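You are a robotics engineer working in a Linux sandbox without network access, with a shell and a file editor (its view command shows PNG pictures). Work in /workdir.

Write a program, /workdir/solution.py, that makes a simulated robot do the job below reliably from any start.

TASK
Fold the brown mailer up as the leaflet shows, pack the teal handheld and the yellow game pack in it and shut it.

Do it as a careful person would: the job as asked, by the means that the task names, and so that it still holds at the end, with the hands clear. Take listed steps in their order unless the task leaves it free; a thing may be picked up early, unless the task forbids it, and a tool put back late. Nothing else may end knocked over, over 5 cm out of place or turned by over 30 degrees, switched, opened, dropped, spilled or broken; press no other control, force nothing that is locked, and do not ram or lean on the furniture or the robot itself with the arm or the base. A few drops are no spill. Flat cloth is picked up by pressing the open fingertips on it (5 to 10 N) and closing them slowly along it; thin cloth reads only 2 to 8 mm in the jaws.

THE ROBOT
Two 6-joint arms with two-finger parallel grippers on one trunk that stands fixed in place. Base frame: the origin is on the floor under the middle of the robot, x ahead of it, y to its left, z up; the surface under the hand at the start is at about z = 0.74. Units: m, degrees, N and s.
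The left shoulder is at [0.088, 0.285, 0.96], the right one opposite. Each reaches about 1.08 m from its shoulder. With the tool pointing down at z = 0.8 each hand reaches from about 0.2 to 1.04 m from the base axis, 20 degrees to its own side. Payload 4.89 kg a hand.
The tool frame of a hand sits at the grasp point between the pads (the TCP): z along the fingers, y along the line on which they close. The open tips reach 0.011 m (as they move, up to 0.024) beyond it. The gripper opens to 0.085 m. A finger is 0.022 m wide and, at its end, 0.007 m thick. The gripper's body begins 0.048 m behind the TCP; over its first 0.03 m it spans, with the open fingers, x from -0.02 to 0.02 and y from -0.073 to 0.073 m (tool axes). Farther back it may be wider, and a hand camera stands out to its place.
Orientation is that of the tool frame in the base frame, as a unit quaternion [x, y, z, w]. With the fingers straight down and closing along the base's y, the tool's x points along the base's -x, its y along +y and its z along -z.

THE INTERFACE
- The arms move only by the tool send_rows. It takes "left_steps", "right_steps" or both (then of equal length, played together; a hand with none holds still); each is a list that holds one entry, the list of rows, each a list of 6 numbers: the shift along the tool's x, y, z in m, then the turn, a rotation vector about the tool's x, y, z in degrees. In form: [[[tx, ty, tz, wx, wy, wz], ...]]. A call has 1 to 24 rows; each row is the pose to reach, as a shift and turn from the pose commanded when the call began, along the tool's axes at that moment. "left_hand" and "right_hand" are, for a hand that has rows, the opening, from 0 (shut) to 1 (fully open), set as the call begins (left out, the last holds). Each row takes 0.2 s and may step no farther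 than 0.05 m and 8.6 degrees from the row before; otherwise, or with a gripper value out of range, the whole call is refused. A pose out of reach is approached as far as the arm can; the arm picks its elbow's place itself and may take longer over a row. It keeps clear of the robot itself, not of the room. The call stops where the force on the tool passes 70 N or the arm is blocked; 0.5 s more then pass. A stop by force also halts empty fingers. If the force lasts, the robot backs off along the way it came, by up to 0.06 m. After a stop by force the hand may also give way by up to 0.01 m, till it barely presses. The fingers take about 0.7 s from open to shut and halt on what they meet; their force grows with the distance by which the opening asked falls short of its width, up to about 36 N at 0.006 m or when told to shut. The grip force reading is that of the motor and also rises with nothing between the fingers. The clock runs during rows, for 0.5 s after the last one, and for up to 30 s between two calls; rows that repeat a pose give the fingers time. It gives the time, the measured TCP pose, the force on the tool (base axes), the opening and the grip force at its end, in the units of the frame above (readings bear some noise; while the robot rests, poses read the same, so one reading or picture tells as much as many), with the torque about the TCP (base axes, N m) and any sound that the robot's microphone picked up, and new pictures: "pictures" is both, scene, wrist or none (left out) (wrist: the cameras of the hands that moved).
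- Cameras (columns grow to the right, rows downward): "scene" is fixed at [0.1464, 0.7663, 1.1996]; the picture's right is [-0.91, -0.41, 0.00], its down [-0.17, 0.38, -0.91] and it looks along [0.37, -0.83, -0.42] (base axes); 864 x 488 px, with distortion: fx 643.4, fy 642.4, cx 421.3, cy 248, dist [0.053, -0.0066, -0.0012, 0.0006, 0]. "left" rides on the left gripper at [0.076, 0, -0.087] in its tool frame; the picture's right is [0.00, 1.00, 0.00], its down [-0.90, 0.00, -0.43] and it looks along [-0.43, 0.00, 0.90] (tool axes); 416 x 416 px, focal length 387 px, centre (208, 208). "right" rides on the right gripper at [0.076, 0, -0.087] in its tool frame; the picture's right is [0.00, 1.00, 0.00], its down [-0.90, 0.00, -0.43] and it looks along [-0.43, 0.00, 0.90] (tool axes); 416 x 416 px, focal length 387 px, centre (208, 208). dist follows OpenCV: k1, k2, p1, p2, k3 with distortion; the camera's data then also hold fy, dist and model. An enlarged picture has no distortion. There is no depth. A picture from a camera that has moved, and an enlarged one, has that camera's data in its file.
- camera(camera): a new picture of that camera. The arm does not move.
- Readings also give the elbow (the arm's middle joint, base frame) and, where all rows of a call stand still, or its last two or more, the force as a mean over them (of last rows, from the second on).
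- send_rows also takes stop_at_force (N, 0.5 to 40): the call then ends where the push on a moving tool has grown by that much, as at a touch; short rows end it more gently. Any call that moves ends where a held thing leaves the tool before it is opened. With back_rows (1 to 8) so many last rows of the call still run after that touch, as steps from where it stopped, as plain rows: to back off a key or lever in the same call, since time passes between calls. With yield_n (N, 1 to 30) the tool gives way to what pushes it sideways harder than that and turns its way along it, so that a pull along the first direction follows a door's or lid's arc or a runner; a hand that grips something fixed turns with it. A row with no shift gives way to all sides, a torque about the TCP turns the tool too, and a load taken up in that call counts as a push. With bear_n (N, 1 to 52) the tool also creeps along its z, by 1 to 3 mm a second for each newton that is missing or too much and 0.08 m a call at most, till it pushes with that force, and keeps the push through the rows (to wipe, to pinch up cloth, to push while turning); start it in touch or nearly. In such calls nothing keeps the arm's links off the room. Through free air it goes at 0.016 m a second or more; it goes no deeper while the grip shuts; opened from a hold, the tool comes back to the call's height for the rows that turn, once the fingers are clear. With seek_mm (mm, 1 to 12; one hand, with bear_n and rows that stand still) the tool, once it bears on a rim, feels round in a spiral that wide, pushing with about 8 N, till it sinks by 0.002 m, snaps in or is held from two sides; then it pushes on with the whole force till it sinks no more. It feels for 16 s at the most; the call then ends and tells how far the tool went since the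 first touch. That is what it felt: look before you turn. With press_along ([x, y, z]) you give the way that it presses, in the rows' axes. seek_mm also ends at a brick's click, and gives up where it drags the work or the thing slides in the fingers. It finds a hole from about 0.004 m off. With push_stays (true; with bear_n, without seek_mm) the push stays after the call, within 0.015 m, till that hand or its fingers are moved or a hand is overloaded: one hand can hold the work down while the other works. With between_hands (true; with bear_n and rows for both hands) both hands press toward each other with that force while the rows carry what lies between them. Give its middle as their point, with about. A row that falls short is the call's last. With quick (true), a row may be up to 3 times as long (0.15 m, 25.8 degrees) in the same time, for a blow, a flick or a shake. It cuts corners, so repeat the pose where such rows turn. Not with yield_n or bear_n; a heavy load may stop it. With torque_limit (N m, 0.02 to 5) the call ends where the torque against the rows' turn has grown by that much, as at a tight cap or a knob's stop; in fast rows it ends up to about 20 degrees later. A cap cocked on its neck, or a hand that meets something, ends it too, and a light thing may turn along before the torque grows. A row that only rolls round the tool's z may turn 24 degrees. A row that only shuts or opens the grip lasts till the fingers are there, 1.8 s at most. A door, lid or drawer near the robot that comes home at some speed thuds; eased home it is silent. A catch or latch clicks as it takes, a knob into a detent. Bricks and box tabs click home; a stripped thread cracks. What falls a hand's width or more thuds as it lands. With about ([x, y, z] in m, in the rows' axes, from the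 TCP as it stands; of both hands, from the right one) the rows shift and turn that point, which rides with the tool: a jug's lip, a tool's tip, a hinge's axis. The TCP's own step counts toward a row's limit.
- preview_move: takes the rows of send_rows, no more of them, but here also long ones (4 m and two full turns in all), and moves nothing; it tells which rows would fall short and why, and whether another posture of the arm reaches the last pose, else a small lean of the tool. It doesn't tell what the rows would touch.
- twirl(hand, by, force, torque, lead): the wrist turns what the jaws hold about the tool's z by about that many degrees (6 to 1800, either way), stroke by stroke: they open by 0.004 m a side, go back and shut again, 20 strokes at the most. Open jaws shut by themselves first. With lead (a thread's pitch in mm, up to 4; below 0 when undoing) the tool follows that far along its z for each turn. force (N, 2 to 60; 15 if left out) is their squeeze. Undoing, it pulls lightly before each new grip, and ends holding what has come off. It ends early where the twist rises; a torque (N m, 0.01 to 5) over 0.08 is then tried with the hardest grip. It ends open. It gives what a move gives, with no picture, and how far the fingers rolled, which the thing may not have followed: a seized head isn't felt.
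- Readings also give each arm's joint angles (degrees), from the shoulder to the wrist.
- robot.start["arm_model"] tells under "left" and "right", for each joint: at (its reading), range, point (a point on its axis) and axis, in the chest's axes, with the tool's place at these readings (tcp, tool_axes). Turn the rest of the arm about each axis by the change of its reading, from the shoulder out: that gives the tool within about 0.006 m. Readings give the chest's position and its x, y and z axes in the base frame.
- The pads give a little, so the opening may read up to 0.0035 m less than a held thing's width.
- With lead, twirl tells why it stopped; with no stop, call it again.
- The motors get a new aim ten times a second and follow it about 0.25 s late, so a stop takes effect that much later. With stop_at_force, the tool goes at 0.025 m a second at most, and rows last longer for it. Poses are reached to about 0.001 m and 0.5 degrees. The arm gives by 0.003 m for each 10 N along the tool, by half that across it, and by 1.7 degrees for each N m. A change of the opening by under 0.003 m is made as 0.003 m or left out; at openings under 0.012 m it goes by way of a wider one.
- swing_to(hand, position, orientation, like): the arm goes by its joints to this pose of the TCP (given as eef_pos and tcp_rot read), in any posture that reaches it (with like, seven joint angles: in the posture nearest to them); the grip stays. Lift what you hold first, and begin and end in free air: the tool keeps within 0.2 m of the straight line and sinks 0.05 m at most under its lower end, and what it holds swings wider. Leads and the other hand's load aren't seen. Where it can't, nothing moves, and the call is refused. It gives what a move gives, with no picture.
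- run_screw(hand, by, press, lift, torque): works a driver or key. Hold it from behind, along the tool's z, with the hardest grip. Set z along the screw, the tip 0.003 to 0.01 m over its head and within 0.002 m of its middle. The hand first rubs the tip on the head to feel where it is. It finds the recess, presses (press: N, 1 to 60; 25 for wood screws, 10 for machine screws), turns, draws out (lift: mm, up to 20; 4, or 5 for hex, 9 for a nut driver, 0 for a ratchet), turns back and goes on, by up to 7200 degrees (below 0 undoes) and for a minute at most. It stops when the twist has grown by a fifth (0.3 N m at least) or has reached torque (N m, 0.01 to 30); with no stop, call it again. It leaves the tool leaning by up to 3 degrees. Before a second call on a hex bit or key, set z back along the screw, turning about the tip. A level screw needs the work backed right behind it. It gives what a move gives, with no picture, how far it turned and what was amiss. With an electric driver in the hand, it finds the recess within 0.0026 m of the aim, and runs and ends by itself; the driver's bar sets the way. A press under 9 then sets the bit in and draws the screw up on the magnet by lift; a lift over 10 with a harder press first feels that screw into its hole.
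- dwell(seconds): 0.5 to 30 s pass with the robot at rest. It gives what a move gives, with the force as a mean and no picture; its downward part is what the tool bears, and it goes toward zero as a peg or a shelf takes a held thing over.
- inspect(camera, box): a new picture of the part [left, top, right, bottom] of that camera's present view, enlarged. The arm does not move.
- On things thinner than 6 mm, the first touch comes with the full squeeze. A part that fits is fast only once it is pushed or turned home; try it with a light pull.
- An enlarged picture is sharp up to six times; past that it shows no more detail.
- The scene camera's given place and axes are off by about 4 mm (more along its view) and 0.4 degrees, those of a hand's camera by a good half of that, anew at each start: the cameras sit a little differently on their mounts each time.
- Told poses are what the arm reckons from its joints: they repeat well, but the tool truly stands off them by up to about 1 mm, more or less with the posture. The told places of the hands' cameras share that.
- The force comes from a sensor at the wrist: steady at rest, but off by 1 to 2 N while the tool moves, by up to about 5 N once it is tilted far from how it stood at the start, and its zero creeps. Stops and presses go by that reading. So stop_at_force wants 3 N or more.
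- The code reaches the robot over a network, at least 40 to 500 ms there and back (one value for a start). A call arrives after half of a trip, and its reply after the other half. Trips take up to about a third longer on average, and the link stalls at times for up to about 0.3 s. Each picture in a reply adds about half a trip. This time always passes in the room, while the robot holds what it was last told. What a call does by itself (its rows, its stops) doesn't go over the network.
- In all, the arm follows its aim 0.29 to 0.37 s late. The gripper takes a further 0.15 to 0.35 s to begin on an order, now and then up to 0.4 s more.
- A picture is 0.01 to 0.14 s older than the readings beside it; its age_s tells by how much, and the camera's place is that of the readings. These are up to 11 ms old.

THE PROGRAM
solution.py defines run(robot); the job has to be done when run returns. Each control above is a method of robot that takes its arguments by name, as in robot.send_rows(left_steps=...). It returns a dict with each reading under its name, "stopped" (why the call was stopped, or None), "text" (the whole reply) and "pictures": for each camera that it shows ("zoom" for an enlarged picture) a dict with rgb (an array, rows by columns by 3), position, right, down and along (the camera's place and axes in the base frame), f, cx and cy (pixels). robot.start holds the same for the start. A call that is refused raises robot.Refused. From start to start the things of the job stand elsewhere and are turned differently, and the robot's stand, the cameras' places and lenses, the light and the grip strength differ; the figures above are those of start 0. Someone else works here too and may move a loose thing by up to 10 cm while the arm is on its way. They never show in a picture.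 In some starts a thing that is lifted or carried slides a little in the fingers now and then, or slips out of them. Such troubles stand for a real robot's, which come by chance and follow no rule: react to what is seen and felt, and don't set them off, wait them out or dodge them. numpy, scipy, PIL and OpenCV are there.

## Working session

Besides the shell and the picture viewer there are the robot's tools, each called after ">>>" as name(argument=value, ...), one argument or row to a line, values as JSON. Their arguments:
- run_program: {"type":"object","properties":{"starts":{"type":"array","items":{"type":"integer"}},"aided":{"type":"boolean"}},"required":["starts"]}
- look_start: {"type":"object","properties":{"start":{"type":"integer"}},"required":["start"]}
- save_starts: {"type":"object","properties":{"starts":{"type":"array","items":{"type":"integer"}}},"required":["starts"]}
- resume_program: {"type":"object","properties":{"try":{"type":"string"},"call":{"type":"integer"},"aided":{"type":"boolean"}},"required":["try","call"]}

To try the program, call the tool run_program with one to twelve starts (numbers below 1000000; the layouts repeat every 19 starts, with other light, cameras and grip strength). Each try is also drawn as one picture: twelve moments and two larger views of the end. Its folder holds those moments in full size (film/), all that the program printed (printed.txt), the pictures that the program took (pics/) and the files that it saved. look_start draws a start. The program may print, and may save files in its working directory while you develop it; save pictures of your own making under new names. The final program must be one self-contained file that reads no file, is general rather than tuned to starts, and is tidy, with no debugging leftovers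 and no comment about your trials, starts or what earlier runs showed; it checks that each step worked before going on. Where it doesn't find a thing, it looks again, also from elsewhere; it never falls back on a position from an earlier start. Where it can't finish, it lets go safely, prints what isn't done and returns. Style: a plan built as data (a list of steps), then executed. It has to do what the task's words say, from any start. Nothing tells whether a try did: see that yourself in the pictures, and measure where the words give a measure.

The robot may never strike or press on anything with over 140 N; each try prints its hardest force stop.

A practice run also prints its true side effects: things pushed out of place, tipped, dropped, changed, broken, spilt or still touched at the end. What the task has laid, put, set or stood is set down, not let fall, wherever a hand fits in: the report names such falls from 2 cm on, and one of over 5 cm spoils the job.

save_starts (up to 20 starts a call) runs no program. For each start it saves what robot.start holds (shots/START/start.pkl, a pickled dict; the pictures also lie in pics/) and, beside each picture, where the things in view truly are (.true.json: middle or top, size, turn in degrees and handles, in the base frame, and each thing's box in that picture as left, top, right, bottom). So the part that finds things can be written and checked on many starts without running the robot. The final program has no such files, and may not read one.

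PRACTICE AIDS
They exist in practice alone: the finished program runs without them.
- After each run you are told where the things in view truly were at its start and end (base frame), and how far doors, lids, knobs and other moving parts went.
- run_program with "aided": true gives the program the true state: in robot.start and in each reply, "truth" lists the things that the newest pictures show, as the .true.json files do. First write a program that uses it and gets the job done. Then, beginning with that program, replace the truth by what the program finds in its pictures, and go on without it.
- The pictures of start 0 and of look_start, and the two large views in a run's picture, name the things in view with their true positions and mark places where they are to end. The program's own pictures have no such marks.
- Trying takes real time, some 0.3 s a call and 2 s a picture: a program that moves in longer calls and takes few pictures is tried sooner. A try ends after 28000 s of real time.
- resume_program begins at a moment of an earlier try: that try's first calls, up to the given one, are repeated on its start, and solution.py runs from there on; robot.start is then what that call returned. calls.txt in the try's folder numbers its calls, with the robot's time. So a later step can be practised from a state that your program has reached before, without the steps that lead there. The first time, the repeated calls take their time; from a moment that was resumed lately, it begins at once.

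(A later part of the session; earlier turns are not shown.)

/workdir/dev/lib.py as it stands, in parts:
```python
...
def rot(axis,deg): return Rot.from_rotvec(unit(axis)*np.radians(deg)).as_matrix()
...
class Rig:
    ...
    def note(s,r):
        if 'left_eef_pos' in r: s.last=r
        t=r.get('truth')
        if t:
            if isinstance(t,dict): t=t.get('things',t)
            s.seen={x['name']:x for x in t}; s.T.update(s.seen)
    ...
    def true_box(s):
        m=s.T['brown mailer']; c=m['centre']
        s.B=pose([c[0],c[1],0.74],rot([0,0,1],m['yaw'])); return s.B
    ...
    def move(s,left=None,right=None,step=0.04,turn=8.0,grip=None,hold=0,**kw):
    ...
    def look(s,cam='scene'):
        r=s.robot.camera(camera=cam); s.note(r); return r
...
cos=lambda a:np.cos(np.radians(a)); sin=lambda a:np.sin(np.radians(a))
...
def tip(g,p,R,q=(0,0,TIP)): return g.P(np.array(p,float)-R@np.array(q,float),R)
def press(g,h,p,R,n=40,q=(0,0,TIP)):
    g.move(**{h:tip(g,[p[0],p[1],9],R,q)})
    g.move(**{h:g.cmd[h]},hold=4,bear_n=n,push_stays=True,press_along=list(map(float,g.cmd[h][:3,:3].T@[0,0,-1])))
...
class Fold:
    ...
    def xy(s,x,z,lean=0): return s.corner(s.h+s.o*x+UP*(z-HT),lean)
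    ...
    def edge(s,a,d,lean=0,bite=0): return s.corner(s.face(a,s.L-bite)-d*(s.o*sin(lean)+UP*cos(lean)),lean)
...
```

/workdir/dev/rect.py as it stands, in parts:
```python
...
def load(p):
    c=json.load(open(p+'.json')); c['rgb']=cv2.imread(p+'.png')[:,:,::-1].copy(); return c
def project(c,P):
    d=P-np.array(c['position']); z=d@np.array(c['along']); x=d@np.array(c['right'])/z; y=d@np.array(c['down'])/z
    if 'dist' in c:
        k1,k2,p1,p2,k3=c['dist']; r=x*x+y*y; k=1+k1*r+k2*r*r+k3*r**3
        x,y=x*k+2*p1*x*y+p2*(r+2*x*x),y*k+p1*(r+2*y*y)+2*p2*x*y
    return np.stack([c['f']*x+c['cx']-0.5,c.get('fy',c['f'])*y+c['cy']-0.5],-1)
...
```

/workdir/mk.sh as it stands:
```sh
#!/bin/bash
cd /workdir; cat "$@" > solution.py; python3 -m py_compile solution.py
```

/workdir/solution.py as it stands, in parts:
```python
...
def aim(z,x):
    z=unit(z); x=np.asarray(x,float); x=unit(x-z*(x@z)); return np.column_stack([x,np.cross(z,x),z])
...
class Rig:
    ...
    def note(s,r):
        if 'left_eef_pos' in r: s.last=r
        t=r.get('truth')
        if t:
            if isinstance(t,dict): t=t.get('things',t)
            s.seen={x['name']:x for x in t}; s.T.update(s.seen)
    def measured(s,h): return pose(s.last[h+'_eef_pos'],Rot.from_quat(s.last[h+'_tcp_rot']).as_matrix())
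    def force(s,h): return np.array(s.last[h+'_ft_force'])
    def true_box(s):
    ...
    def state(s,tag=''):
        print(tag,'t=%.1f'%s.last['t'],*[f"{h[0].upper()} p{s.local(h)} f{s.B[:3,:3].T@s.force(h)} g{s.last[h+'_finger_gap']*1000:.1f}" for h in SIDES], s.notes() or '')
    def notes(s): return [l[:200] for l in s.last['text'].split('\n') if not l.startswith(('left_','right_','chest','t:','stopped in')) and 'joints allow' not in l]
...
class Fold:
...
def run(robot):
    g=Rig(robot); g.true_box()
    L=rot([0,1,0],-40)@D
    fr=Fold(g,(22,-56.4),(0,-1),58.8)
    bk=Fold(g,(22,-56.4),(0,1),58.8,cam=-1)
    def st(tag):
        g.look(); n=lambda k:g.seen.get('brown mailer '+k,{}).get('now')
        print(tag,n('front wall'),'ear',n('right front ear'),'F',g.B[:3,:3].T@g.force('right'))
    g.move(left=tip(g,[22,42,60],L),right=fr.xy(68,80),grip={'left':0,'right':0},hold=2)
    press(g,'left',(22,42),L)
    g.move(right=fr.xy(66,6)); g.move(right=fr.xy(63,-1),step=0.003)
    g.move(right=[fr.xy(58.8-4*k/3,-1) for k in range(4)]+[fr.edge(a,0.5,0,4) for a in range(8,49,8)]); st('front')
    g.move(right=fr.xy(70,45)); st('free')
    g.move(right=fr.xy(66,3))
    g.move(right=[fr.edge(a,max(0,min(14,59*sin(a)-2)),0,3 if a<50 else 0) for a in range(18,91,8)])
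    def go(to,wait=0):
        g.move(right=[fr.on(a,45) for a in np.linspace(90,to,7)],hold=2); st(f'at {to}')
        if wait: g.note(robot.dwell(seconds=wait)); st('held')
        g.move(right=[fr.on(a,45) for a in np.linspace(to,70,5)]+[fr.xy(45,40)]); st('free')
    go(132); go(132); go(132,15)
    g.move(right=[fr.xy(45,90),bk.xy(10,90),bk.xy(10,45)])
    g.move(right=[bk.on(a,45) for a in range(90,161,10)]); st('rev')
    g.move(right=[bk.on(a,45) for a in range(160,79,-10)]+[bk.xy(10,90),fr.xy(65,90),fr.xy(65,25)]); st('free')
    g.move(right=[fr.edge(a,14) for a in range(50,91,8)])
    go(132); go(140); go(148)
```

>>> run_program(
  starts=[4],
  aided=true,
)

```text
start 4: the program ran to its end; ended at 72 s after 43 calls; force stops 0; side effects: return box is still touched; picture: runs/016_start4/film.png
truly, at the start (base frame, m): brown mailer middle [0.49, 0.09, 0.741], turned -96.0 degrees; teal handheld middle [0.609, -0.185, 0.749], turned 32.0 degrees; brown mailer inside top [0.494, 0.09, 0.743], turned -96.0 degrees; yellow game pack middle [0.657, 0.272, 0.748], turned -140.0 degrees; yellow cloth middle [0.69, -0.363, 0.756], its own corners [[0.665, -0.295, 0.741], [0.614, -0.378, 0.741], [0.744, -0.483, 0.741], [0.784, -0.305, 0.741]], 34% lying open; brown mailer right lid wing middle [0.649, -0.034, 0.741], turned to 0.0 degrees (shut 90.0, open 0.0); brown mailer right back ear middle [0.561, -0.036, 0.741], turned to 0.0 degrees (shut 90.0, open 0.0); brown mailer right inner wall middle [0.469, -0.1, 0.741], turned to 0.0 degrees (shut 90.0, open 0.0); mailer leaflet middle [0.927, -0.043, 0.873], turned -97.0 degrees; brown mailer right wall top middle [0.473, -0.068, 0.741], turned to 0.0 degrees (shut 90.0, open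 0.0); brown mailer left inner wall middle [0.51, 0.279, 0.741], turned to 0.0 degrees (shut 90.0, open 0.0); brown mailer right outer wall middle [0.476, -0.035, 0.741], turned to -0.0 degrees (shut 90.0, open 0.0); brown mailer left wall top middle [0.507, 0.247, 0.741], turned to 0.0 degrees (shut 90.0, open 0.0); brown mailer left back ear middle [0.586, 0.198, 0.741], turned to 0.0 degrees (shut 90.0, open 0.0); brown mailer left lid wing middle [0.671, 0.177, 0.741], turned to 0.0 degrees (shut 90.0, open 0.0); brown mailer left outer wall middle [0.503, 0.215, 0.741], turned to -0.0 degrees (shut 90.0, open 0.0)
truly, at the end (base frame, m): brown mailer middle [0.491, 0.09, 0.741], turned -96.0 degrees; teal handheld middle [0.609, -0.185, 0.749], turned 32.0 degrees; brown mailer inside top [0.495, 0.089, 0.743], turned -96.0 degrees; yellow game pack middle [0.657, 0.272, 0.748], turned -140.0 degrees; brown mailer back wall middle [0.576, 0.081, 0.741], turned to 0.0 degrees (shut 90.0, open 0.0); brown mailer front wall middle [0.429, 0.097, 0.77], turned to 78.7 degrees (shut 90.0, open 0.0); brown mailer right front ear middle [0.415, -0.02, 0.769], turned to -4.5 degrees (shut 90.0, open 0.0); brown mailer right back ear middle [0.563, -0.036, 0.742], turned to 0.1 degrees (shut 90.0, open 0.0); brown mailer right outer wall middle [0.477, -0.035, 0.742], turned to 0.0 degrees (shut 90.0, open 0.0); brown mailer lid middle [0.66, 0.072, 0.742], turned to -0.0 degrees (shut 90.0, open 0.0); brown mailer left back ear middle [0.587, 0.198, 0.742], turned to 0.0 degrees (shut 90.0, open 0.0); brown mailer left outer wall middle [0.504, 0.215, 0.742], turned to 0.0 degrees (shut 90.0, open 0.0); brown mailer left front ear middle [0.44, 0.213, 0.769], turned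 to -4.5 degrees (shut 90.0, open 0.0); brown mailer right wall top middle [0.474, -0.068, 0.742], turned to -0.0 degrees (shut 90.0, open 0.0); brown mailer right lid wing middle [0.65, -0.034, 0.742], turned to 0.0 degrees (shut 90.0, open 0.0); brown mailer left wall top middle [0.508, 0.247, 0.742], turned to -0.0 degrees (shut 90.0, open 0.0)
truly, parts that move: brown mailer right lid wing turns from 90 (shut) to 0 (open) degrees: 0 at the start, 0 to 0 on the way, 0 at the end; brown mailer right back ear turns from 90 (shut) to 0 (open) degrees: 0 at the start, 0 to 0.1 on the way, 0.1 at the end; brown mailer right inner wall turns from 90 (shut) to 0 (open) degrees: 0 at the start, 0 to 0 on the way, -0 at the end; brown mailer right wall top turns from 90 (shut) to 0 (open) degrees: 0 at the start, 0 to 0 on the way, -0 at the end; brown mailer left inner wall turns from 90 (shut) to 0 (open) degrees: 0 at the start, 0 to 0 on the way, 0 at the end; brown mailer right outer wall turns from 90 (shut) to 0 (open) degrees: -0 at the start, -0 to 0.1 on the way, 0 at the end; brown mailer left wall top turns from 90 (shut) to 0 (open) degrees: 0 at the start, 0 to 0 on the way, -0 at the end; brown mailer left back ear turns from 90 (shut) to 0 (open) degrees: 0 at the start, 0 to 0 on the way, 0 at the end
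front 45.7 ear 0.0 F [ -0.2 -12.7   6.7]
free 17.9 ear 0.0 F [ 0.5  0.3 -0.4]
at 132 130.8 ear 0.0 F [ 0.8 -4.1  1.8]
free 67.8 ear 0.0 F [-0.1 -0.8  0.3]
at 132 131.7 ear 0.0 F [ 0.4 -4.2  1. ]
free 71.9 ear 0.0 F [ 0.2 -0.2  0.7]
at 132 131.5 ear 0.0 F [-1.2 -2.6  0.5]
held 131.1 ear 0.0 F [-0.7 -1.   1.2]
free 77.5 ear 0.0 F [-0.1 -0.1  0.3]
rev 21.0 ear 0.0 F [0.7 1.2 2.5]
free 45.1 ear 0.0 F [ 1.1 -0.5 -0.4]
at 132 131.0 ear 0.0 F [ 0.7 -4.2  1.6]
free 67.7 ear 0.0 F [-0.1 -0.6  0.1]
at 140 137.5 ear -5.2 F [ 0.8 -6.1  3.1]
free 73.8 ear -0.9 F [1.1 0.3 0.7]
at 148 143.1 ear -17.4 F [ 0.7 -8.6  7.6]
free 78.7 ear -4.5 F [ 0.7 -0.8  0. ]
```

```bash
cd /workdir
python3 - <<'E'
import json,glob,pickle,numpy as np
for n in range(19):
    T={}
    for f in glob.glob(f'/workdir/shots/{n}/pics/*.true.json'):
        t=json.load(open(f)); t=t.get('things',t) if isinstance(t,dict) else t
        for x in t: T[x['name']]=x
    s=pickle.load(open(f'/workdir/shots/{n}/start.pkl','rb'))
    f=lambda k:(T[k].get('centre',[0,0])[:2],T[k].get('yaw')) if k in T else None
    print(n,f('brown mailer'),f('teal handheld'),f('yellow game pack'),f('mailer leaflet'),np.round(s['chest position'],3),np.round(s['arm_model']['right']['point'][0],3))
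print(T['mailer leaflet'] if 'mailer leaflet' in T else '', T['teal handheld'])
print(json.dumps(s['arm_model']['left'])[:900])
E
```

```text
0 ([0.431, 0.077], -95.0) ([0.582, -0.201], -124.0) ([0.631, 0.272], 87.0) None [0.   0.   0.96] [ 0.06 -0.42  0.  ]
1 ([0.389, -0.003], -91.0) ([0.534, -0.268], 2.0) ([0.528, 0.221], 165.0) ([0.825, -0.025], -92.0) [ 0.   -0.    0.96] [ 0.06 -0.42  0.  ]
2 ([0.509, -0.121], 131.0) ([0.65, -0.34], 50.0) ([0.494, 0.152], -14.0) None [-0.    0.    0.96] [ 0.06 -0.42  0.  ]
3 ([0.399, 0.02], -106.0) ([0.588, -0.244], -22.0) ([0.699, 0.081], -114.0) ([0.913, 0.073], -85.0) [0.   0.   0.96] [ 0.06 -0.42  0.  ]
4 ([0.49, 0.09], -96.0) ([0.609, -0.185], 32.0) ([0.657, 0.272], -140.0) ([0.927, -0.043], -97.0) [-0.    0.    0.96] [ 0.06 -0.42  0.  ]
5 ([0.368, 0.016], -101.0) ([0.352, -0.268], -179.0) ([0.556, 0.242], -100.0) ([0.777, -0.074], -81.0) [-0.   -0.    0.96] [ 0.06 -0.42  0.  ]
6 ([0.384, 0.05], -71.0) ([0.58, -0.196], -48.0) ([0.572, 0.311], -104.0) ([0.807, 0.114], -82.0) [0.   0.   0.96] [ 0.06 -0.42  0.  ]
7 ([0.386, 0.003], -97.0) ([0.615, -0.2], 21.0) ([0.522, 0.257], -34.0) None [-0.    0.    0.96] [ 0.06 -0.42  0.  ]
8 ([0.336, -0.041], -54.0) ([0.535, -0.207], -121.0) ([0.552, 0.238], 55.0) ([0.808, -0.04], -105.0) [ 0.   -0.    0.96] [ 0.06 -0.42  0.  ]
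9 ([0.318, 0.065], -70.0) ([0.526, -0.209], -174.0) ([0.491, 0.326], 88.0) ([0.8, 0.05], -98.0) [-0.    0.    0.96] [ 0.06 -0.42  0.  ]
10 ([0.481, 0.012], -78.0) ([0.656, -0.191], -31.0) ([0.567, 0.295], -133.0) None [-0.    0.    0.96] [ 0.06 -0.42  0.  ]
11 ([0.475, -0.056], -106.0) ([0.457, -0.325], -146.0) ([0.687, 0.175], -161.0) None [-0.   -0.    0.96] [ 0.06 -0.42  0.  ]
12 ([0.448, 0.027], -62.0) ([0.571, -0.239], -87.0) ([0.455, 0.257], 134.0) ([0.825, -0.044], -103.0) [-0.    0.    0.96] [ 0.06 -0.42  0.  ]
13 ([0.354, 0.04], -101.0) ([0.58, -0.167], -17.0) ([0.541, 0.215], 55.0) None [-0.   -0.    0.96] [ 0.06 -0.42  0.  ]
14 ([0.326, -0.036], -95.0) ([0.498, -0.307], -24.0) ([0.59, 0.147], 130.0) ([0.778, -0.095], -94.0) [-0.   -0.    0.96] [ 0.06 -0.42  0.  ]
15 ([0.354, -0.089], -82.0) ([0.531, -0.297], 35.0) ([0.556, 0.158], 111.0) ([0.737, -0.139], -92.0) [-0.    0.    0.96] [ 0.06 -0.42  0.  ]
16 ([0.39, 0.013], -111.0) ([0.642, -0.224], -103.0) ([0.634, 0.092], 155.0) ([0.86, -0.022], -109.0) [0.   0.   0.96] [ 0.06 -0.42  0.  ]
17 ([0.313, -0.005], -93.0) ([0.516, -0.277], 110.0) ([0.424, 0.194], -64.0) ([0.715, -0.158], -92.0) [0.   0.   0.96] [ 0.06 -0.42  0.  ]
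18 ([0.35, -0.087], -87.0) ([0.605, -0.336], -22.0) ([0.676, 0.059], 57.0) ([0.855, -0.032], -96.0) [ 0.   -0.    0.96] [ 0.06 -0.42  0.  ]
{'name': 'mailer leaflet', 'centre': [0.855, -0.032, 0.873], 'size': [0.42, 0.193, 0.265], 'yaw': -96.0, 'tilt': 0, 'foot_top_z': [0.74, 1.005], 'box': [0, 264, 348, 416]} {'name': 'teal handheld', 'centre': [0.605, -0.336, 0.749], 'size': [0.12, 0.052, 0.018], 'yaw': -22.0, 'tilt': 0, 'foot_top_z': [0.74, 0.758]}
{"at": [21.31, 23.63, 0.0, 85.96, 109.6, 89.98, 21.32], "range": [[-170.0, 170.0], [-95.0, 112.0], [0.0, 0.0], [2.0, 164.0], [-66.0, 273.0], [-170.0, 170.0], [-175.0, 175.0]], "point": [[0.06, 0.42, 0.0], [0.0099, 0.2914, 0.0], [0.0099, 0.2914, 0.0], [0.2162, 0.3516, 0.3894], [0.5602, 0.2174, 0.2579], [0.5141, 0.0991, 0.2579], [0.6073, 0.0627, 0.1579]], "axis": [[0.0, 0.0, -1.0], [0.3634, 0.9316, 0.0], [0.0, 0.0, 0.0], [0.3634, 0.9316, 0.0], [-0.3634, -0.9316, 0.0], [0.9316, -0.3634, 0.0002], [-0.0001, 0.0004, 1.0]], "slides": [false, false, false, false, false, false, false], "tcp": [0.6073, 0.0626, 0.0159], "tool_axes": [[-1.0, -0.0002, -0.0001], [-0.0002, 1.0, -0.0004], [0.0001, -0.0004, -1.0]]}
```

```bash
cd /workdir && cat > dev/layouts.py <<'E'
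import json,glob,numpy as np,cv2,sys
sys.path.insert(0,'/workdir/dev'); from rect import *
def truth(n):
    T={}
    for f in glob.glob(f'/workdir/shots/{n}/pics/*.true.json'):
        t=json.load(open(f)); t=t.get('things',t) if isinstance(t,dict) else t
        for x in t: T[x['name']]=x
    return T
if __name__=='__main__':
  out=[]
  for n in range(19):
    S=0.3; x,y=np.meshgrid(np.arange(1050,100,-1/S),np.arange(550,-550,-1/S),indexing='ij')
    P=np.stack([x/1000,y/1000,np.full(x.shape,0.741)],-1); im=np.zeros(x.shape+(3,),np.uint8)
    for cam in ('left','right','scene'):
        c=load(f'/workdir/shots/{n}/pics/000_{cam}'); m=project(c,P).astype(np.float32)
        ok=((P-c['position'])@np.array(c['along'])>0.05)&(m[...,0]>0)&(m[...,1]>0)&(m[...,0]<c['rgb'].shape[1]-1)&(m[...,1]<c['rgb'].shape[0]-1)
        r=cv2.remap(c['rgb'],m[...,0],m[...,1],cv2.INTER_LINEAR); im[ok]=r[ok]
    for gx in range(200,1001,200): cv2.line(im,(0,int((1050-gx)*S)),(8,int((1050-gx)*S)),(255,0,0),1)
    cv2.putText(im,str(n),(10,15),0,0.5,(255,0,0),2); out.append(im)
  out.append(out[0]*0)
  cv2.imwrite('/workdir/tmp/v.png',np.vstack([np.hstack(out[i:i+5]) for i in range(0,20,5)])[:,:,::-1])
E
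python3 dev/layouts.py
```

```text
(no output)
```

View /workdir/tmp/v.png

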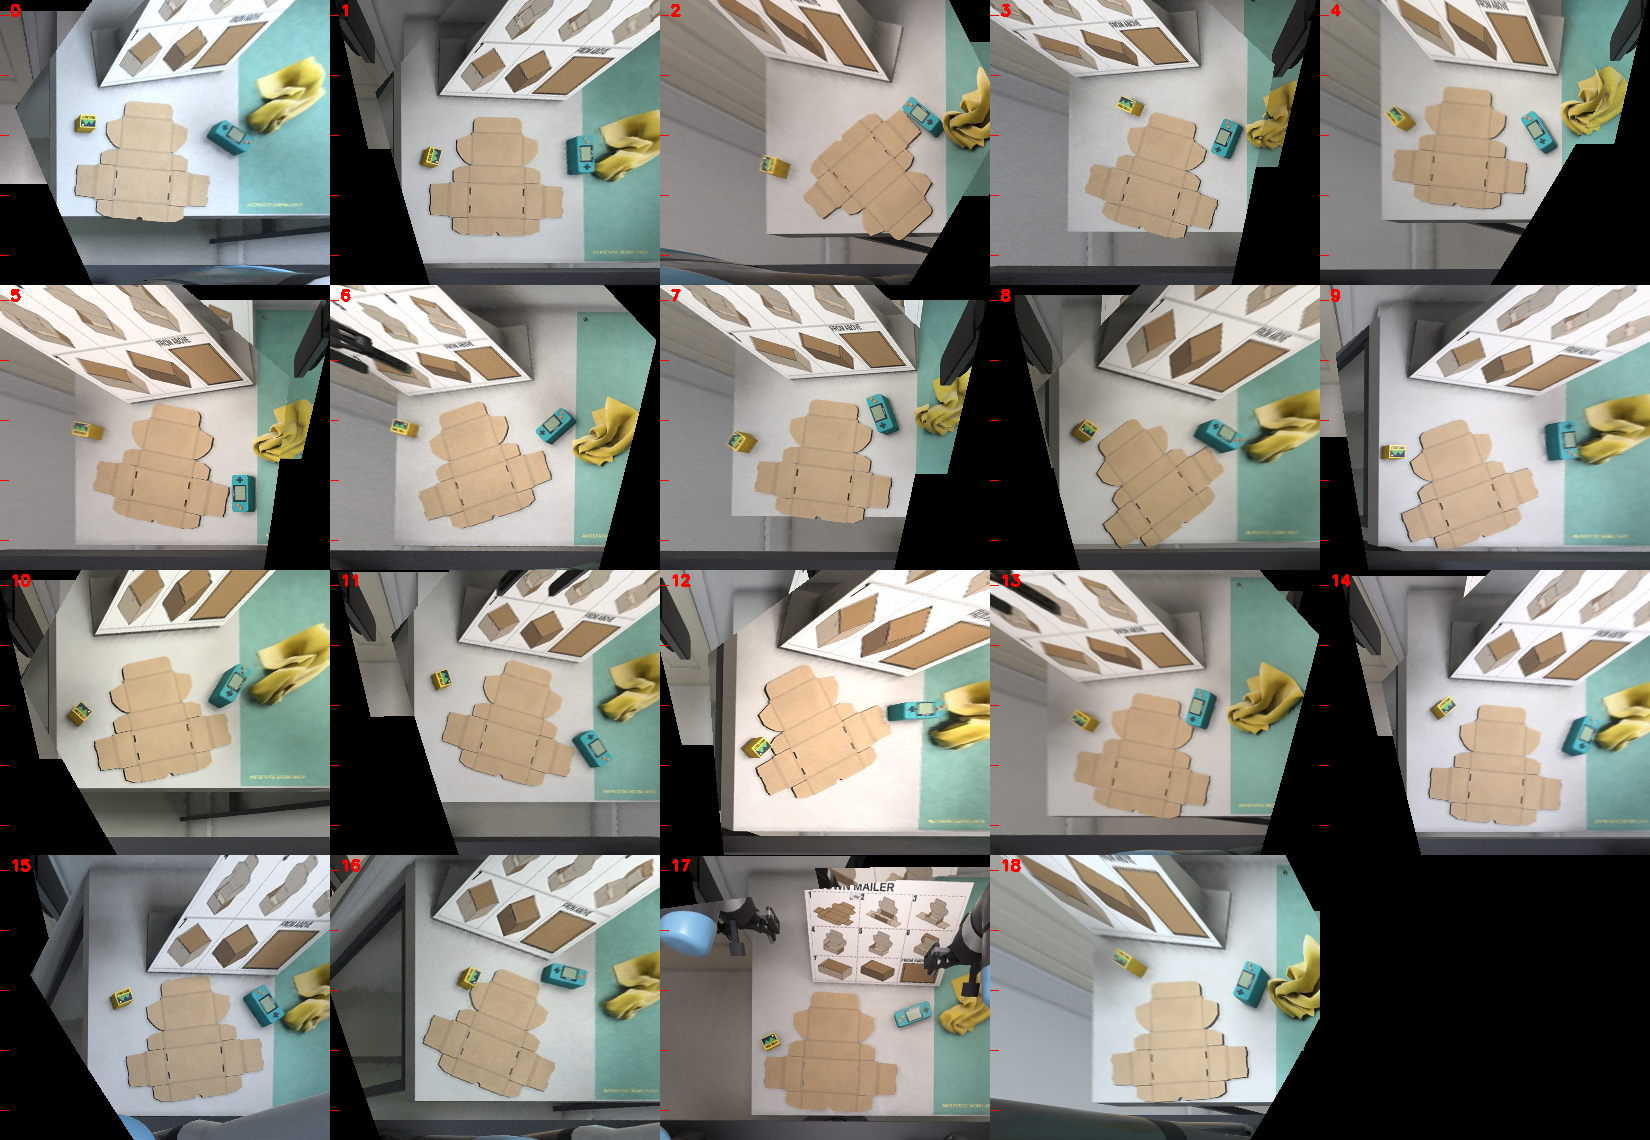

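```bash
cd /workdir && cat > dev/sim.py <<'E'
"""Rough local stand-in for the robot: floating compliant grippers + creased blank + arm capsules (clearance only)."""
import sys,pickle,copy,numpy as np,mujoco,cv2
from scipy.spatial.transform import Rotation as Rot
sys.path.insert(0,'/workdir/dev'); from layouts import truth
H=('left','right'); TH=2.7
def mir(p,su,sv=1): return [(su*a,sv*b) for a,b in p]
def rect(a,b,c,d): return [(a,c),(b,c),(b,d),(a,d)]
EAR=[(92.7,59.3),(140.5,59.3),(144,63),(144,97),(119,111),(92.7,113.5)]
WING=[(84.7,118),(100,122),(120,141),(134.3,163),(134.3,199.5),(84.7,217.5)]
FLAP=[(80.7,224.9),(80.7,256),(75,271),(60,277.5)]; FLAP+=mir(FLAP,-1)[::-1]
PAN={'base':(None,(0,0),None,rect(-95.9,95.9,-56.4,56.4),0),
 'front wall':('base',(0,-56.4),(-1,0),rect(-92.5,92.5,-115.2,-56.4),185),'back wall':('base',(0,56.4),(1,0),rect(-92.5,92.5,56.4,115.4),185),
 'lid':('back wall',(0,115.4),(1,0),rect(-84.5,84.5,115.4,224.9),170),'tuck flap':('lid',(0,224.9),(1,0),FLAP,161)}
for n,s in (('right',1),('left',-1)):
    PAN[n+' front ear']=('front wall',(s*92.5,0),(0,-s),mir(EAR,s,-1),54); PAN[n+' back ear']=('back wall',(s*92.5,0),(0,-s),mir(EAR,s),54)
    PAN[n+' lid wing']=('lid',(s*84.5,0),(0,-s),mir(WING,s),100)
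    PAN[n+' outer wall']=('base',(s*95.9,0),(0,-s),mir(rect(95.9,154.8,-58,58),s),116)
    PAN[n+' wall top']=(n+' outer wall',(s*154.8,0),(0,-s),mir(rect(154.8,161.7,-53.8,53.8),s),108)
    PAN[n+' inner wall']=(n+' wall top',(s*161.7,0),(0,-s),mir([(161.7,-53.6),(218.3,-50.6),(218.3,50.6),(161.7,53.6)],s),108)
f=lambda a:' '.join('%.5f'%x for x in np.ravel(a))
def panel(n):
    par,hp,ax,poly,w=PAN[n]; s=''
    if par: s=f'<body name="{n}"><joint name="{n}" pos="{f(np.r_[hp,0]/1e3)}" axis="{f(np.r_[ax,0])}" armature="1e-4" damping="{w*2e-5}" frictionloss="{w*1e-4}"/>'
    s+=f'<geom name="{n}" type="mesh" mesh="{n}" density="190" friction="0.4" solref="0.004 1" solimp="0.95 0.99 0.001" rgba=".8 .62 .42 1"/>'
    return s+''.join(panel(c) for c in PAN if PAN[c][0]==n)+('</body>' if par else '')
def hand(h):
    k=h[0].upper(); g=lambda n,a,c='.25 .25 .25':f'<geom name="{k}:{n}" {a} rgba="{c} 1" class="h{k}"/>'
    s=f'<body name="{h}" gravcomp="1">'+''.join(f'<joint name="{h}{i}" type="slide" axis="{f(np.eye(3)[i])}" stiffness="{(6000,6000,3400)[i]}" damping="200"/>' for i in range(3))
    s+=f'<joint name="{h}r" type="ball" stiffness="40" damping="1.6" armature="0.01" pos="0 0 0"/><inertial pos="0 0 0" mass="2" diaginertia=".01 .01 .01"/><body pos="0 0 -0.1384" gravcomp="1">'
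    s+=g('body','type="cylinder" size=".039 .028" pos="0 0 .024"')+g('palm','type="box" size=".02 .037 .012" pos="0 0 .064"')
    s+=g('cam','type="box" size=".014 .014 .012" pos=".081 0 .041" euler="0 -25.4 0"')+g('stalk','type="capsule" size=".006" fromto=".03 0 .02 .08 0 .04"')+g('block','type="box" size=".01 .016 .023" pos="-.047 0 .05"')
    for j,q in enumerate(('1 0 0 0','0 0 0 1')):
        n=f'{h}{j}'
        s+=f'<body quat="{q}" gravcomp="1"><body pos="0 .0306 .0549" gravcomp="1"><joint name="{n}d" axis="1 0 0" range="0 47" armature=".005" damping=".1"/>'+g(f'driver{j}','type="capsule" size=".008" fromto="0 0 0 0 .0315 -.0061"')
        s+=f'<body name="{n}c" pos="0 .0315 -.0061" gravcomp="1"><joint axis="1 0 0" range="-90 0" armature=".001"/>'+g(f'coupler{j}','type="box" size=".011 .0055 .03" pos="0 .003 .025" euler="-7 0 0"')+'</body></body>'
        s+=f'<body pos="0 .0132 .0609" gravcomp="1"><joint axis="1 0 0" range="-17 47" armature=".001" stiffness=".05" springref="150" damping=".00125"/>'+g(f'link{j}','type="box" size=".0195 .005 .033" pos="0 .0185 .022" euler="-40 0 0"')
        s+=f'<body name="{n}f" pos="0 .055 .0375" gravcomp="1"><joint axis="1 0 0" range="-50 50" armature=".001" pos="0 -.018 .0065"/>'+g(f'back{j}','type="mesh" mesh="fol"')
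        s+=g(f'pad{j}','type="box" size=".011 .0033 .01875" pos="0 -.0222 .03227" friction=".8" priority="1"','.9 .3 .3')+'</body></body></body>'
    return s+'</body></body>'
CAPS=[('shoulder',.062),('upper',.052),('elbow',.056),('fore',.042),('w1',.043),('w2',.043),('w3',.041)]
def model(T):
    m=T['brown mailer']; q=lambda y:f(Rot.from_euler('z',y,degrees=True).as_quat()[[3,0,1,2]])
    x='<mujoco><option timestep="0.002" cone="elliptic" impratio="10" integrator="implicitfast" noslip_iterations="2"/><default><joint solreflimit=".005 1" solimplimit=".95 .99 .001"/>'
    x+='<default class="hL"><geom contype="2" conaffinity="5" solref=".004 1" solimp=".95 .99 .001" friction=".5"/></default><default class="hR"><geom contype="4" conaffinity="3" solref=".004 1" solimp=".95 .99 .001" friction=".5"/></default></default><asset>'
    for n,p in PAN.items(): x+=f'<mesh name="{n}" vertex="{f([[a/1e3,b/1e3,z*TH/2e3] for a,b in p[3] for z in (-1,1)])}"/>'
    x+=f'<mesh name="fol" vertex="{f([[a,b,c] for a in (-.0105,.0105) for b,c in ((-.019,.0455),(-.0135,.0455),(-.011,.02),(.005,0),(0,-.005),(-.022,.002),(-.023,.01))])}"/></asset><worldbody>'
    x+='<geom name="table" type="box" size=".5 .8 .02" pos=".68 -.42 .72" friction=".4" rgba=".8 .8 .8 1" solref=".004 1"/><geom name="platform" type="box" size=".2 .55 .1" pos="-.03 0 .7" rgba=".2 .2 .3 1"/>'
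    l=T['mailer leaflet']; x+=f'<body pos="{f(l["centre"])}" quat="{q(l["yaw"])}"><geom name="leaflet" type="box" size=".21 .003 .162" euler="-35 0 0" rgba="1 1 1 1"/></body>'
    x+=f'<body name="base" pos="{f(m["centre"][:2])} .74136" quat="{q(m["yaw"])}"><freejoint name="base"/>'+panel('base')+'</body>'
    for n,ms,c,sz in (('teal handheld',.12,'.1 .6 .65',(.06,.026,.009)),('yellow game pack',.03,'.9 .8 .1',(.026,.021,.0085))):
        x+=f'<body name="{n}" pos="{f(T[n]["centre"])}" quat="{q(T[n]["yaw"])}"><freejoint/><geom name="{n}" type="box" size="{f(sz)}" mass="{ms}" friction=".4" rgba="{c} 1"/></body>'
    for h in H:
        x+=hand(h)+''.join(f'<body name="{h}{n}" mocap="true"><geom name="{h[0].upper()}:{n}" type="capsule" size="{r} .05" contype="0" conaffinity="0" rgba=".5 .65 .85 1"/></body>' for n,r in CAPS)
    x+='</worldbody><equality>'
    for h in H: x+=''.join(f'<connect anchor="0 0 0" body1="{h}{j}f" body2="{h}{j}c" solimp=".95 .99 .001" solref=".005 1"/>' for j in (0,1))+f'<joint joint1="{h}0d" joint2="{h}1d" solimp=".95 .99 .001" solref=".005 1"/>'
    x+='</equality><actuator>'+''.join(f'<position joint="{h}0d" kp="70" kv="3" forcerange="-4 4"/>' for h in H)+'</actuator></mujoco>'
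    return mujoco.MjModel.from_xml_string(x)
def P(p,R): T=np.eye(4); T[:3,3]=p; T[:3,:3]=R; return T
class Arm:
    def __init__(s,a):
        k=[0,1,3,4,5,6]; s.at=np.radians(np.array(a['at'])[k]); s.rng=np.radians(np.array(a['range'])[k]); s.p=np.array(a['point'])[k]+[0,0,.96]; s.a=np.array(a['axis'])[k]; s.a/=np.linalg.norm(s.a,axis=1)[:,None]
        s.T=P(np.array(a['tcp'])+[0,0,.96],Rot.from_matrix(np.array(a['tool_axes']).T).as_matrix()); s.q=s.at.copy()
    def fk(s,q):
        R=np.eye(3); t=np.zeros(3); ps=[]; ax=[]; Rs=Rot.from_rotvec(s.a*(q-s.at)[:,None]).as_matrix()
        for i in range(6):
            ps.append(R@s.p[i]+t); ax.append(R@s.a[i]); t=R@(s.p[i]-Rs[i]@s.p[i])+t; R=R@Rs[i]
        return P(t,R)@s.T,np.array(ps),np.array(ax)
    def ik(s,G):
        for _ in range(30):
            T,ps,ax=s.fk(s.q); e=np.r_[G[:3,3]-T[:3,3],Rot.from_matrix(G[:3,:3]@T[:3,:3].T).as_rotvec()*.2]
            if np.linalg.norm(e)<2e-4: break
            J=np.vstack([np.cross(ax,T[:3,3]-ps).T,ax.T*.2]); s.q=np.clip(s.q+np.clip(J.T@np.linalg.solve(J@J.T+1e-5*np.eye(6),e),-.3,.3),*s.rng.T)
        u=lambda v:v/np.linalg.norm(v); z=T[:3,2]; wc=T[:3,3]-z*.242; side=u(ax[1]*(ax[1]@(ps[1]-ps[0]))); w=u(ps[4]-ps[3]); w2=u(wc-ps[4]); e2=ps[2]+side*.131
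        s.caps=[(ps[0],ps[1]+side*.02),(ps[1],e2),(e2+side*.02,ps[2]),(ps[2],ps[3]),(ps[3]-w*.01,ps[4]+w*.015),(ps[4]-w2*.015,wc),(wc-z*.015,wc+z*.065)]
        return np.linalg.norm(e)
class Robot:
    class Refused(Exception): pass
    def __init__(s,n,box=None):
        T=truth(n); st=pickle.load(open(f'/workdir/shots/{n}/start.pkl','rb')); b=T['brown mailer']
        T.setdefault('mailer leaflet',dict(centre=[max(b['centre'][0]+.42,.9*(n==2)),0,.873],yaw=-90))
        if box: b['centre'][:2]=box[:2]; b['yaw']=box[2]
        s.m=m=model(T); s.d=d=mujoco.MjData(m); s.arm={h:Arm(st['arm_model'][h]) for h in H}; s.t=0
        s.cmd={h:P(st[h+'_eef_pos'],Rot.from_quat(st[h+'_tcp_rot']).as_matrix()) for h in H}; s.aim=copy.deepcopy(s.cmd); s.off={h:np.zeros(3) for h in H}; s.bear={h:None for h in H}; s.grip={h:0. for h in H}
        s.adr={h:m.joint(h+'0').qposadr[0] for h in H}; s.rest={n:0. for n in PAN if n!='base'}; s.lock=set(); s.J={n:(m.joint(n).id,m.joint(n).qposadr[0]) for n in s.rest}
        for h in H: s.put(h,s.cmd[h]); d.qpos[s.adr[h]:s.adr[h]+7]=m.qpos_spring[s.adr[h]:s.adr[h]+7]
        s.names=[m.geom(i).name for i in range(m.ngeom)]; L=[i for i,n in enumerate(s.names) if n[:2]=='L:']; R=[i for i,n in enumerate(s.names) if n[:2]=='R:']; gid=lambda n:m.geom(n).id
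        tipg=lambda i:s.names[i][2:5] in('pad','bac'); armg=lambda i:s.names[i][2:] in dict(CAPS)
        pr=[(a,b) for a in L for b in R]+[(a,gid(n)) for a in L+R for n in ('leaflet','platform') if s.names[a][2:] not in('shoulder','upper')]+[(a,gid(n)) for a in L+R if not tipg(a) for n in ['table','teal handheld','yellow game pack']+list(PAN)]
        pr+=[(a,b) for S in(L,R) for a in S if s.names[a][2:] in('cam','block','body','coupler0','coupler1') for b in S if s.names[b][2:] in('fore','upper','shoulder')]
        s.pairs=np.array(pr); s.near={}; s.touch={}; s.peak={h:0 for h in H}; mujoco.mj_forward(m,d); s.check(); s.start=s.read()
    def put(s,h,T): s.m.qpos_spring[s.adr[h]:s.adr[h]+7]=np.r_[T[:3,3]+s.off[h],Rot.from_matrix(T[:3,:3]).as_quat()[[3,0,1,2]]]
    def pose(s,h): b=s.d.body(h); return P(b.xpos,b.xmat.reshape(3,3))
    def force(s,h): a=s.adr[h]; v=s.m.joint(h+'0').dofadr[0]; return s.d.qfrc_constraint[v:v+3].copy()
    def ang(s,n): return np.degrees(s.d.qpos[s.J[n][1]])
    def tick(s):
        m,d=s.m,s.d
        for n,(j,a) in s.J.items():
            th=np.degrees(d.qpos[a]); r=s.rest[n]
            if n not in s.lock:
                if th-r>9: r=max(r,min(.5*th-4,th-9)); r+=max(0,.595*th-r)*.01/2.2
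                elif r-th>12: r+=min(0,(.595*th+ (0.38*r if r>0 else 0))-r)*.01/.8
                s.rest[n]=r
            e=th-r; m.jnt_stiffness[j]=PAN[n][4]*1.1e-3/np.radians(10)*(30 if n in s.lock else 1); m.qpos_spring[a]=np.radians(th-(e if n in s.lock else 8.5*np.tanh(e/8.5)+.03*e))
        for h in H:
            ns=[h+' outer wall',h+' wall top',h+' inner wall']
            if ns[0] not in s.lock and sum(s.ang(n) for n in ns)>264 and s.ang(ns[0])>84:
                for n in ns: s.lock.add(n); s.rest[n]=90.
                s.click=True
            if s.bear[h]: dr,n=s.bear[h]; s.off[h]+=dr*np.clip((n+s.force(h)@dr)*.002,-.03,.03)*.01
            s.put(h,s.aim[h]); i=H.index(h); d.ctrl[i]+=np.clip(s.grip[h]-d.ctrl[i],-.012,.012); s.peak[h]=max(s.peak[h],np.linalg.norm(s.force(h)))
        mujoco.mj_step(m,d,5); s.t+=.01
    def check(s):
        m,d=s.m,s.d
        for h in H:
            A=s.arm[h]; e=A.ik(s.pose(h))
            if e>.002: s.near[(h,'UNREACHED')]=min(s.near.get((h,'UNREACHED'),0),-e*1e3)
            for (n,r),(a,b) in zip(CAPS,A.caps):
                i=m.body(h+n).mocapid[0]; d.mocap_pos[i]=(a+b)/2; q=np.zeros(4); mujoco.mju_quatZ2Vec(q,b-a); d.mocap_quat[i]=q; g=m.geom(h[0].upper()+':'+n).id; m.geom_size[g,1]=np.linalg.norm(b-a)/2; m.geom_rbound[g]=m.geom_size[g,1]+r; m.geom_aabb[g,5]=m.geom_rbound[g]
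        mujoco.mj_kinematics(m,d); a,b=s.pairs.T
        for i,j in s.pairs[np.linalg.norm(d.geom_xpos[a]-d.geom_xpos[b],axis=1)<m.geom_rbound[a]+m.geom_rbound[b]+.015]:
            x=mujoco.mj_geomDistance(m,d,i,j,.015,None)*1e3; k=(s.names[i],s.names[j])
            if x<(4 if k[1] in PAN else 14) and x!=0: s.near[k]=min(s.near.get(k,99),x)
        w=np.zeros(6)
        for c in range(d.ncon):
            k=sorted((s.names[d.contact[c].geom1],s.names[d.contact[c].geom2]))
            if k[0][1]==':' and k[1]!='table': mujoco.mj_contactForce(m,d,c,w); k=(k[0].rstrip('01'),k[1]); s.touch[k]=max(s.touch.get(k,0),w[0])
    def read(s):
        r=dict(t=s.t,stopped=None,text='click' if getattr(s,'click',0) else '',pictures={}); s.click=False
        for h in H:
            T=s.pose(h); r[h+'_eef_pos']=T[:3,3]; r[h+'_tcp_rot']=Rot.from_matrix(T[:3,:3]).as_quat(); r[h+'_ft_force']=s.force(h); k=h[0].upper()
            r[h+'_finger_gap']=np.linalg.norm(s.d.geom(k+':pad0').xpos-s.d.geom(k+':pad1').xpos)-.0066; r[h+'_grip_force']=0; q=np.degrees(s.arm[h].q); r[h+'_joint angles']=list(np.insert(q,2,0))
        def th(n,b): B=s.d.body(b); R=B.xmat.reshape(3,3); return dict(name=n,centre=[round(float(v),4) for v in B.xpos],yaw=round(float(np.degrees(np.arctan2(R[1,0],R[0,0]))),1),tilt=round(float(np.degrees(np.arccos(min(1,R[2,2])))),1))
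        r['truth']=[th('brown mailer','base'),th('teal handheld','teal handheld'),th('yellow game pack','yellow game pack')]+[dict(name='brown mailer '+n,now=round(s.ang(n),1)) for n in s.rest]
        return r
    def camera(s,camera): return s.read()
    def wait(s,t):
        for i in range(int(t*100)): s.tick()
        s.check()
    def dwell(s,seconds): s.wait(seconds); return s.read()
    def send_rows(s,bear_n=None,push_stays=False,press_along=(0,0,1),stop_at_force=None,**k):
        W={}
        for h in H:
            if h+'_steps' in k:
                s.cmd[h][:3,3]+=s.off[h]; s.aim[h]=s.cmd[h].copy(); s.off[h]=np.zeros(3); s.bear[h]=(s.cmd[h][:3,:3]@np.array(press_along,float),bear_n) if bear_n else None
                W[h]=np.vstack([np.zeros(6),k[h+'_steps'][0]]); dl=np.diff(W[h],axis=0); assert len(W[h])<26 and np.linalg.norm(dl[:,:3],axis=1).max()<.0501*(3 if k.get('quick') else 1)
            if h+'_hand' in k: g=k[h+'_hand']*.0854; s.grip[h]=float(np.arccos(np.clip((g/2-.0057)/.0575,-1,1))-np.arctan2(.044,.037))+(.06 if g==0 else 0)
        N=len(next(iter(W.values())))-1; f0={h:s.force(h) for h in W}; stop=None
        for i in range(N*20):
            for h,w in W.items():
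                x=w[i//20]+(w[i//20+1]-w[i//20])*(i%20+1)/20; s.aim[h]=s.cmd[h]@P(x[:3],Rot.from_rotvec(x[3:],degrees=True).as_matrix())
            s.tick()
            if i%20==19: s.check()
            if any(np.linalg.norm(s.force(h))>70 or (stop_at_force and np.linalg.norm(s.force(h)-f0[h])>stop_at_force) for h in W): stop='stopped by force'; break
        for h in W: s.cmd[h]=s.aim[h].copy()
        s.wait(.5+(.8 if bear_n else 0))
        for h in W:
            if not push_stays: s.bear[h]=None
        r=s.read(); r['stopped']=stop; s.wait(.1); return r
    def report(s):
        o={}
        for (a,b),v in s.near.items(): k=a.rstrip('01')+'~'+b.rstrip('01'); o[k]=min(o.get(k,99),v)
        if o: print('   near:',' '.join(f'{k}={v:.0f}' for k,v in sorted(o.items(),key=lambda x:x[1])[:10]))
        print('   touch:',' '.join(f'{a}>{"".join(w[0] for w in b.split())}={v:.0f}' for (a,b),v in s.touch.items()),'| peak',*['%.0f'%s.peak[h] for h in H]); s.near={}; s.touch={}; s.peak={h:0 for h in H}
    def draw(s,az=-35,el=25,size=.42,at=(0,20,70),N=330):
        B=s.d.body('base'); R=B.xmat.reshape(3,3); yaw=np.arctan2(R[1,0],R[0,0]); Z=Rot.from_euler('z',yaw).as_matrix(); c=B.xpos+Z@np.array(at)/1e3
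        V=Z@Rot.from_euler('xz',[-el,az],degrees=True).as_matrix(); eye=c-V[:,1]*1.0; u=(np.arange(N)/N-.5)*size
        v=(V[:,1]+u[None,:,None]*V[:,0]-u[:,None,None]*V[:,2]).reshape(-1,3); v/=np.linalg.norm(v,axis=1)[:,None]
        hide=[i for i,n in enumerate(s.names) if n[2:] in('shoulder','upper','elbow','fore') or n=='platform' or (n=='leaflet' and abs(az)>80)]; s.m.geom_group[hide]=3
        gid=np.zeros(N*N,np.int32); dist=np.zeros(N*N); a=(s.m,s.d,eye,v.ravel(),np.array([1,0,0,0,0,0],np.uint8),1,-1,gid,dist)
        try: mujoco.mj_multiRay(*a,N*N,5.)
        except TypeError: mujoco.mj_multiRay(*a,None,N*N,5.)
        p=(v*dist[:,None]).reshape(N,N,3); n=np.cross(np.gradient(p,axis=0),np.gradient(p,axis=1)); n/=np.linalg.norm(n,axis=2,keepdims=True)+1e-12
        G=gid.reshape(N,N); im=s.m.geom_rgba[G,:3]*(.55+.6*abs(n@(V@[.45,-.55,.7])))[...,None]; im[G<0]=1; im[(G!=np.roll(G,1,0))|(G!=np.roll(G,1,1))]*=.5
        return (np.clip(im,0,1)[:,:,::-1]*255).astype(np.uint8)
    def snap(s,tag='',**k):
        im=np.ascontiguousarray(s.draw(**k)); cv2.putText(im,tag,(4,14),0,.45,(0,0,255)); s.__dict__.setdefault('film',[]).append(im)
        F=s.film+[im*0]*(-len(s.film)%min(4,len(s.film))); c=min(4,len(s.film)); cv2.imwrite('/workdir/tmp/sim.png',np.vstack([np.hstack(F[i:i+c]) for i in range(0,len(F),c)]))
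if __name__=='__main__':
    r=Robot(int(sys.argv[1]),eval(sys.argv[3]) if len(sys.argv)>3 else None); ns={}; exec(compile(open(sys.argv[2]).read(),sys.argv[2],'exec'),ns); ns['run'](r); r.report(); print('t=%.0f'%r.t)
E
cp solution.py tmp/s.py; sed -i "s/^    go(132); go(132); go(132,15)/    go(132); robot.report(); robot.snap('a'); robot.snap('b',az=90,el=5); go(132); go(132,15)/" tmp/s.py; time python3 dev/sim.py 4 tmp/s.py
```

```text
front 46.8 ear 0.1 F [  0.5 -14.2  10.3]
free 21.0 ear -0.1 F [0. 0. 0.]
at 132 130.3 ear -0.5 F [-0.1 -1.2  5.9]
free 68.2 ear -0.5 F [0. 0. 0.]
   touch: L:pad>b=29 L:back>b=8 R:pad>fw=10 | peak 66 31
at 132 130.6 ear -0.6 F [-0.2 -8.   0.3]
free 72.7 ear -0.5 F [0. 0. 0.]
at 132 130.5 ear -0.6 F [-0.1 -1.1  5.9]
held 130.7 ear -0.6 F [-0.1 -1.1  5.8]
free 77.6 ear -0.5 F [0. 0. 0.]
rev 21.7 ear -0.4 F [-0.1 -1.4  4.7]
free 39.2 ear -0.3 F [0. 0. 0.]
at 132 130.7 ear -0.6 F [-0.  -1.1  5.8]
free 68.4 ear -0.5 F [0. 0. 0.]
at 140 138.0 ear -2.1 F [ 0.  -0.4  7.6]
free 75.3 ear -0.5 F [0. 0. 0.]
at 148 144.0 ear -4.5 F [ 0.2 -0.5 14.2]
free 80.3 ear -0.5 F [0. 0. 0.]
   near: L:coupler~R:block=8 L:cam~R:driver=10 L:driver~R:block=12 L:cam~R:coupler=12
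   touch: L:back>b=8 L:pad>b=29 R:pad>fw=10 | peak 68 41
t=67
real	0m11.464s
user	0m11.275s
sys	0m0.141s
```

View /workdir/tmp/sim.png

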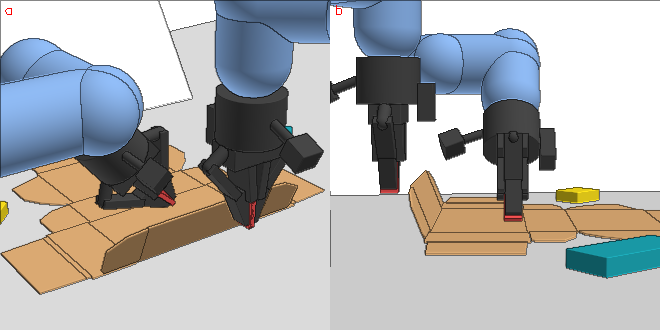

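```bash
cd /workdir && cat >> dev/lib.py <<'E'
def rep(g,tag,snap=None,cam='scene'):
    g.look(cam); short=lambda n:''.join(w[0] for w in n.split()[2:]); m=g.seen.get('brown mailer',{})
    print(tag,'t=%.0f'%g.last['t'],'L',g.B[:3,:3].T@g.force('left'),'R',g.B[:3,:3].T@g.force('right'),'|',' '.join(f"{short(n)}={x['now']:.0f}" for n,x in sorted(g.seen.items()) if abs(x.get('now',0))>1.5),'|',m.get('centre'),m.get('yaw'),m.get('tilt'))
    if hasattr(g.robot,'report'):
        g.robot.report()
        if snap is not None: g.robot.snap(tag,**snap)
def wait(g,t): g.note(g.robot.dwell(seconds=t))
X,Y=np.eye(3)[:2]
E
cat > dev/e9.py <<'E'
def back_lift(g):
    L=rot(Y,-35)@D
    bk=Fold(g,(0,56.4),(0,1),221.1,cam=-1)
    g.move(left=tip(g,[0,-10,60],L),right=bk.xy(228,80),grip={'left':0,'right':0},hold=2)
    press(g,'left',(0,-10),L)
    g.move(right=bk.xy(227,6)); g.move(right=bk.xy(226,-1),step=0.003)
    g.move(right=[bk.xy(226-8*k/4,-1) for k in range(5)]+[bk.edge(a,0,0,3+a/10) for a in (1,3,6,9,12,15,18,21)],hold=5); rep(g,'p1')
    g.move(right=[bk.xy(228,75),bk.xy(228,2)]); rep(g,'free')
    g.move(right=[bk.xy(217,2)]+[bk.xy(221.1*cos(a)-4,221.1*sin(a)-8-a/5) for a in range(8,60,5)]); rep(g,'p2 58',dict(az=80,el=10,size=.6,at=(0,80,120)))
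    g.move(right=[bk.xy(221.1*cos(a)-4,221.1*sin(a)-8-a/4) for a in range(63,99,5)],hold=10); rep(g,'p2 98',dict(az=80,el=10,size=.6,at=(0,80,120)))
    g.move(right=[bk.xy(100,240)]); rep(g,'free',dict(az=80,el=10,size=.6,at=(0,80,120)))
def run(robot):
    g=Rig(robot); g.true_box(); back_lift(g)
E
./mk.sh dev/lib.py dev/e9.py; python3 dev/sim.py 4 solution.py
```

```text
p1 t=13 L [-0.5 -2.4 39.5] R [0.1 5.4 1.6] | bw=3 l=23 tf=3 | [0.4894, 0.0885, 0.7413] -95.8 0.0
   touch: L:pad>b=26 R:pad>tf=8 | peak 51 21
free t=14 L [-0.3 -1.3 39.4] R [0. 0. 0.] | l=10 | [0.4896, 0.0885, 0.7413] -95.8 0.1
   touch: L:pad>b=25 | peak 45 6
p2 58 t=17 L [-1.1 -0.9 40.3] R [0.3 1.3 0.3] | bw=31 l=35 tf=4 | [0.4897, 0.0886, 0.7413] -95.7 0.1
   touch: L:pad>b=25 R:pad>tf=8 | peak 51 16
p2 98 t=22 L [-0.6 -0.6 40. ] R [0.8 0.8 1. ] | bw=59 l=56 tf=3 | [0.4898, 0.0885, 0.7412] -95.7 0.0
   near: L:block~lid=4
   touch: L:pad>b=20 R:pad>tf=1 | peak 48 3
free t=23 L [-0.6 -0.3 40. ] R [0. 0. 0.] | bw=32 l=30 | [0.4898, 0.0885, 0.7412] -95.7 0.0
   touch: L:pad>b=20 R:pad>tf=1 | peak 47 2
   touch:  | peak 0 0
t=23
```

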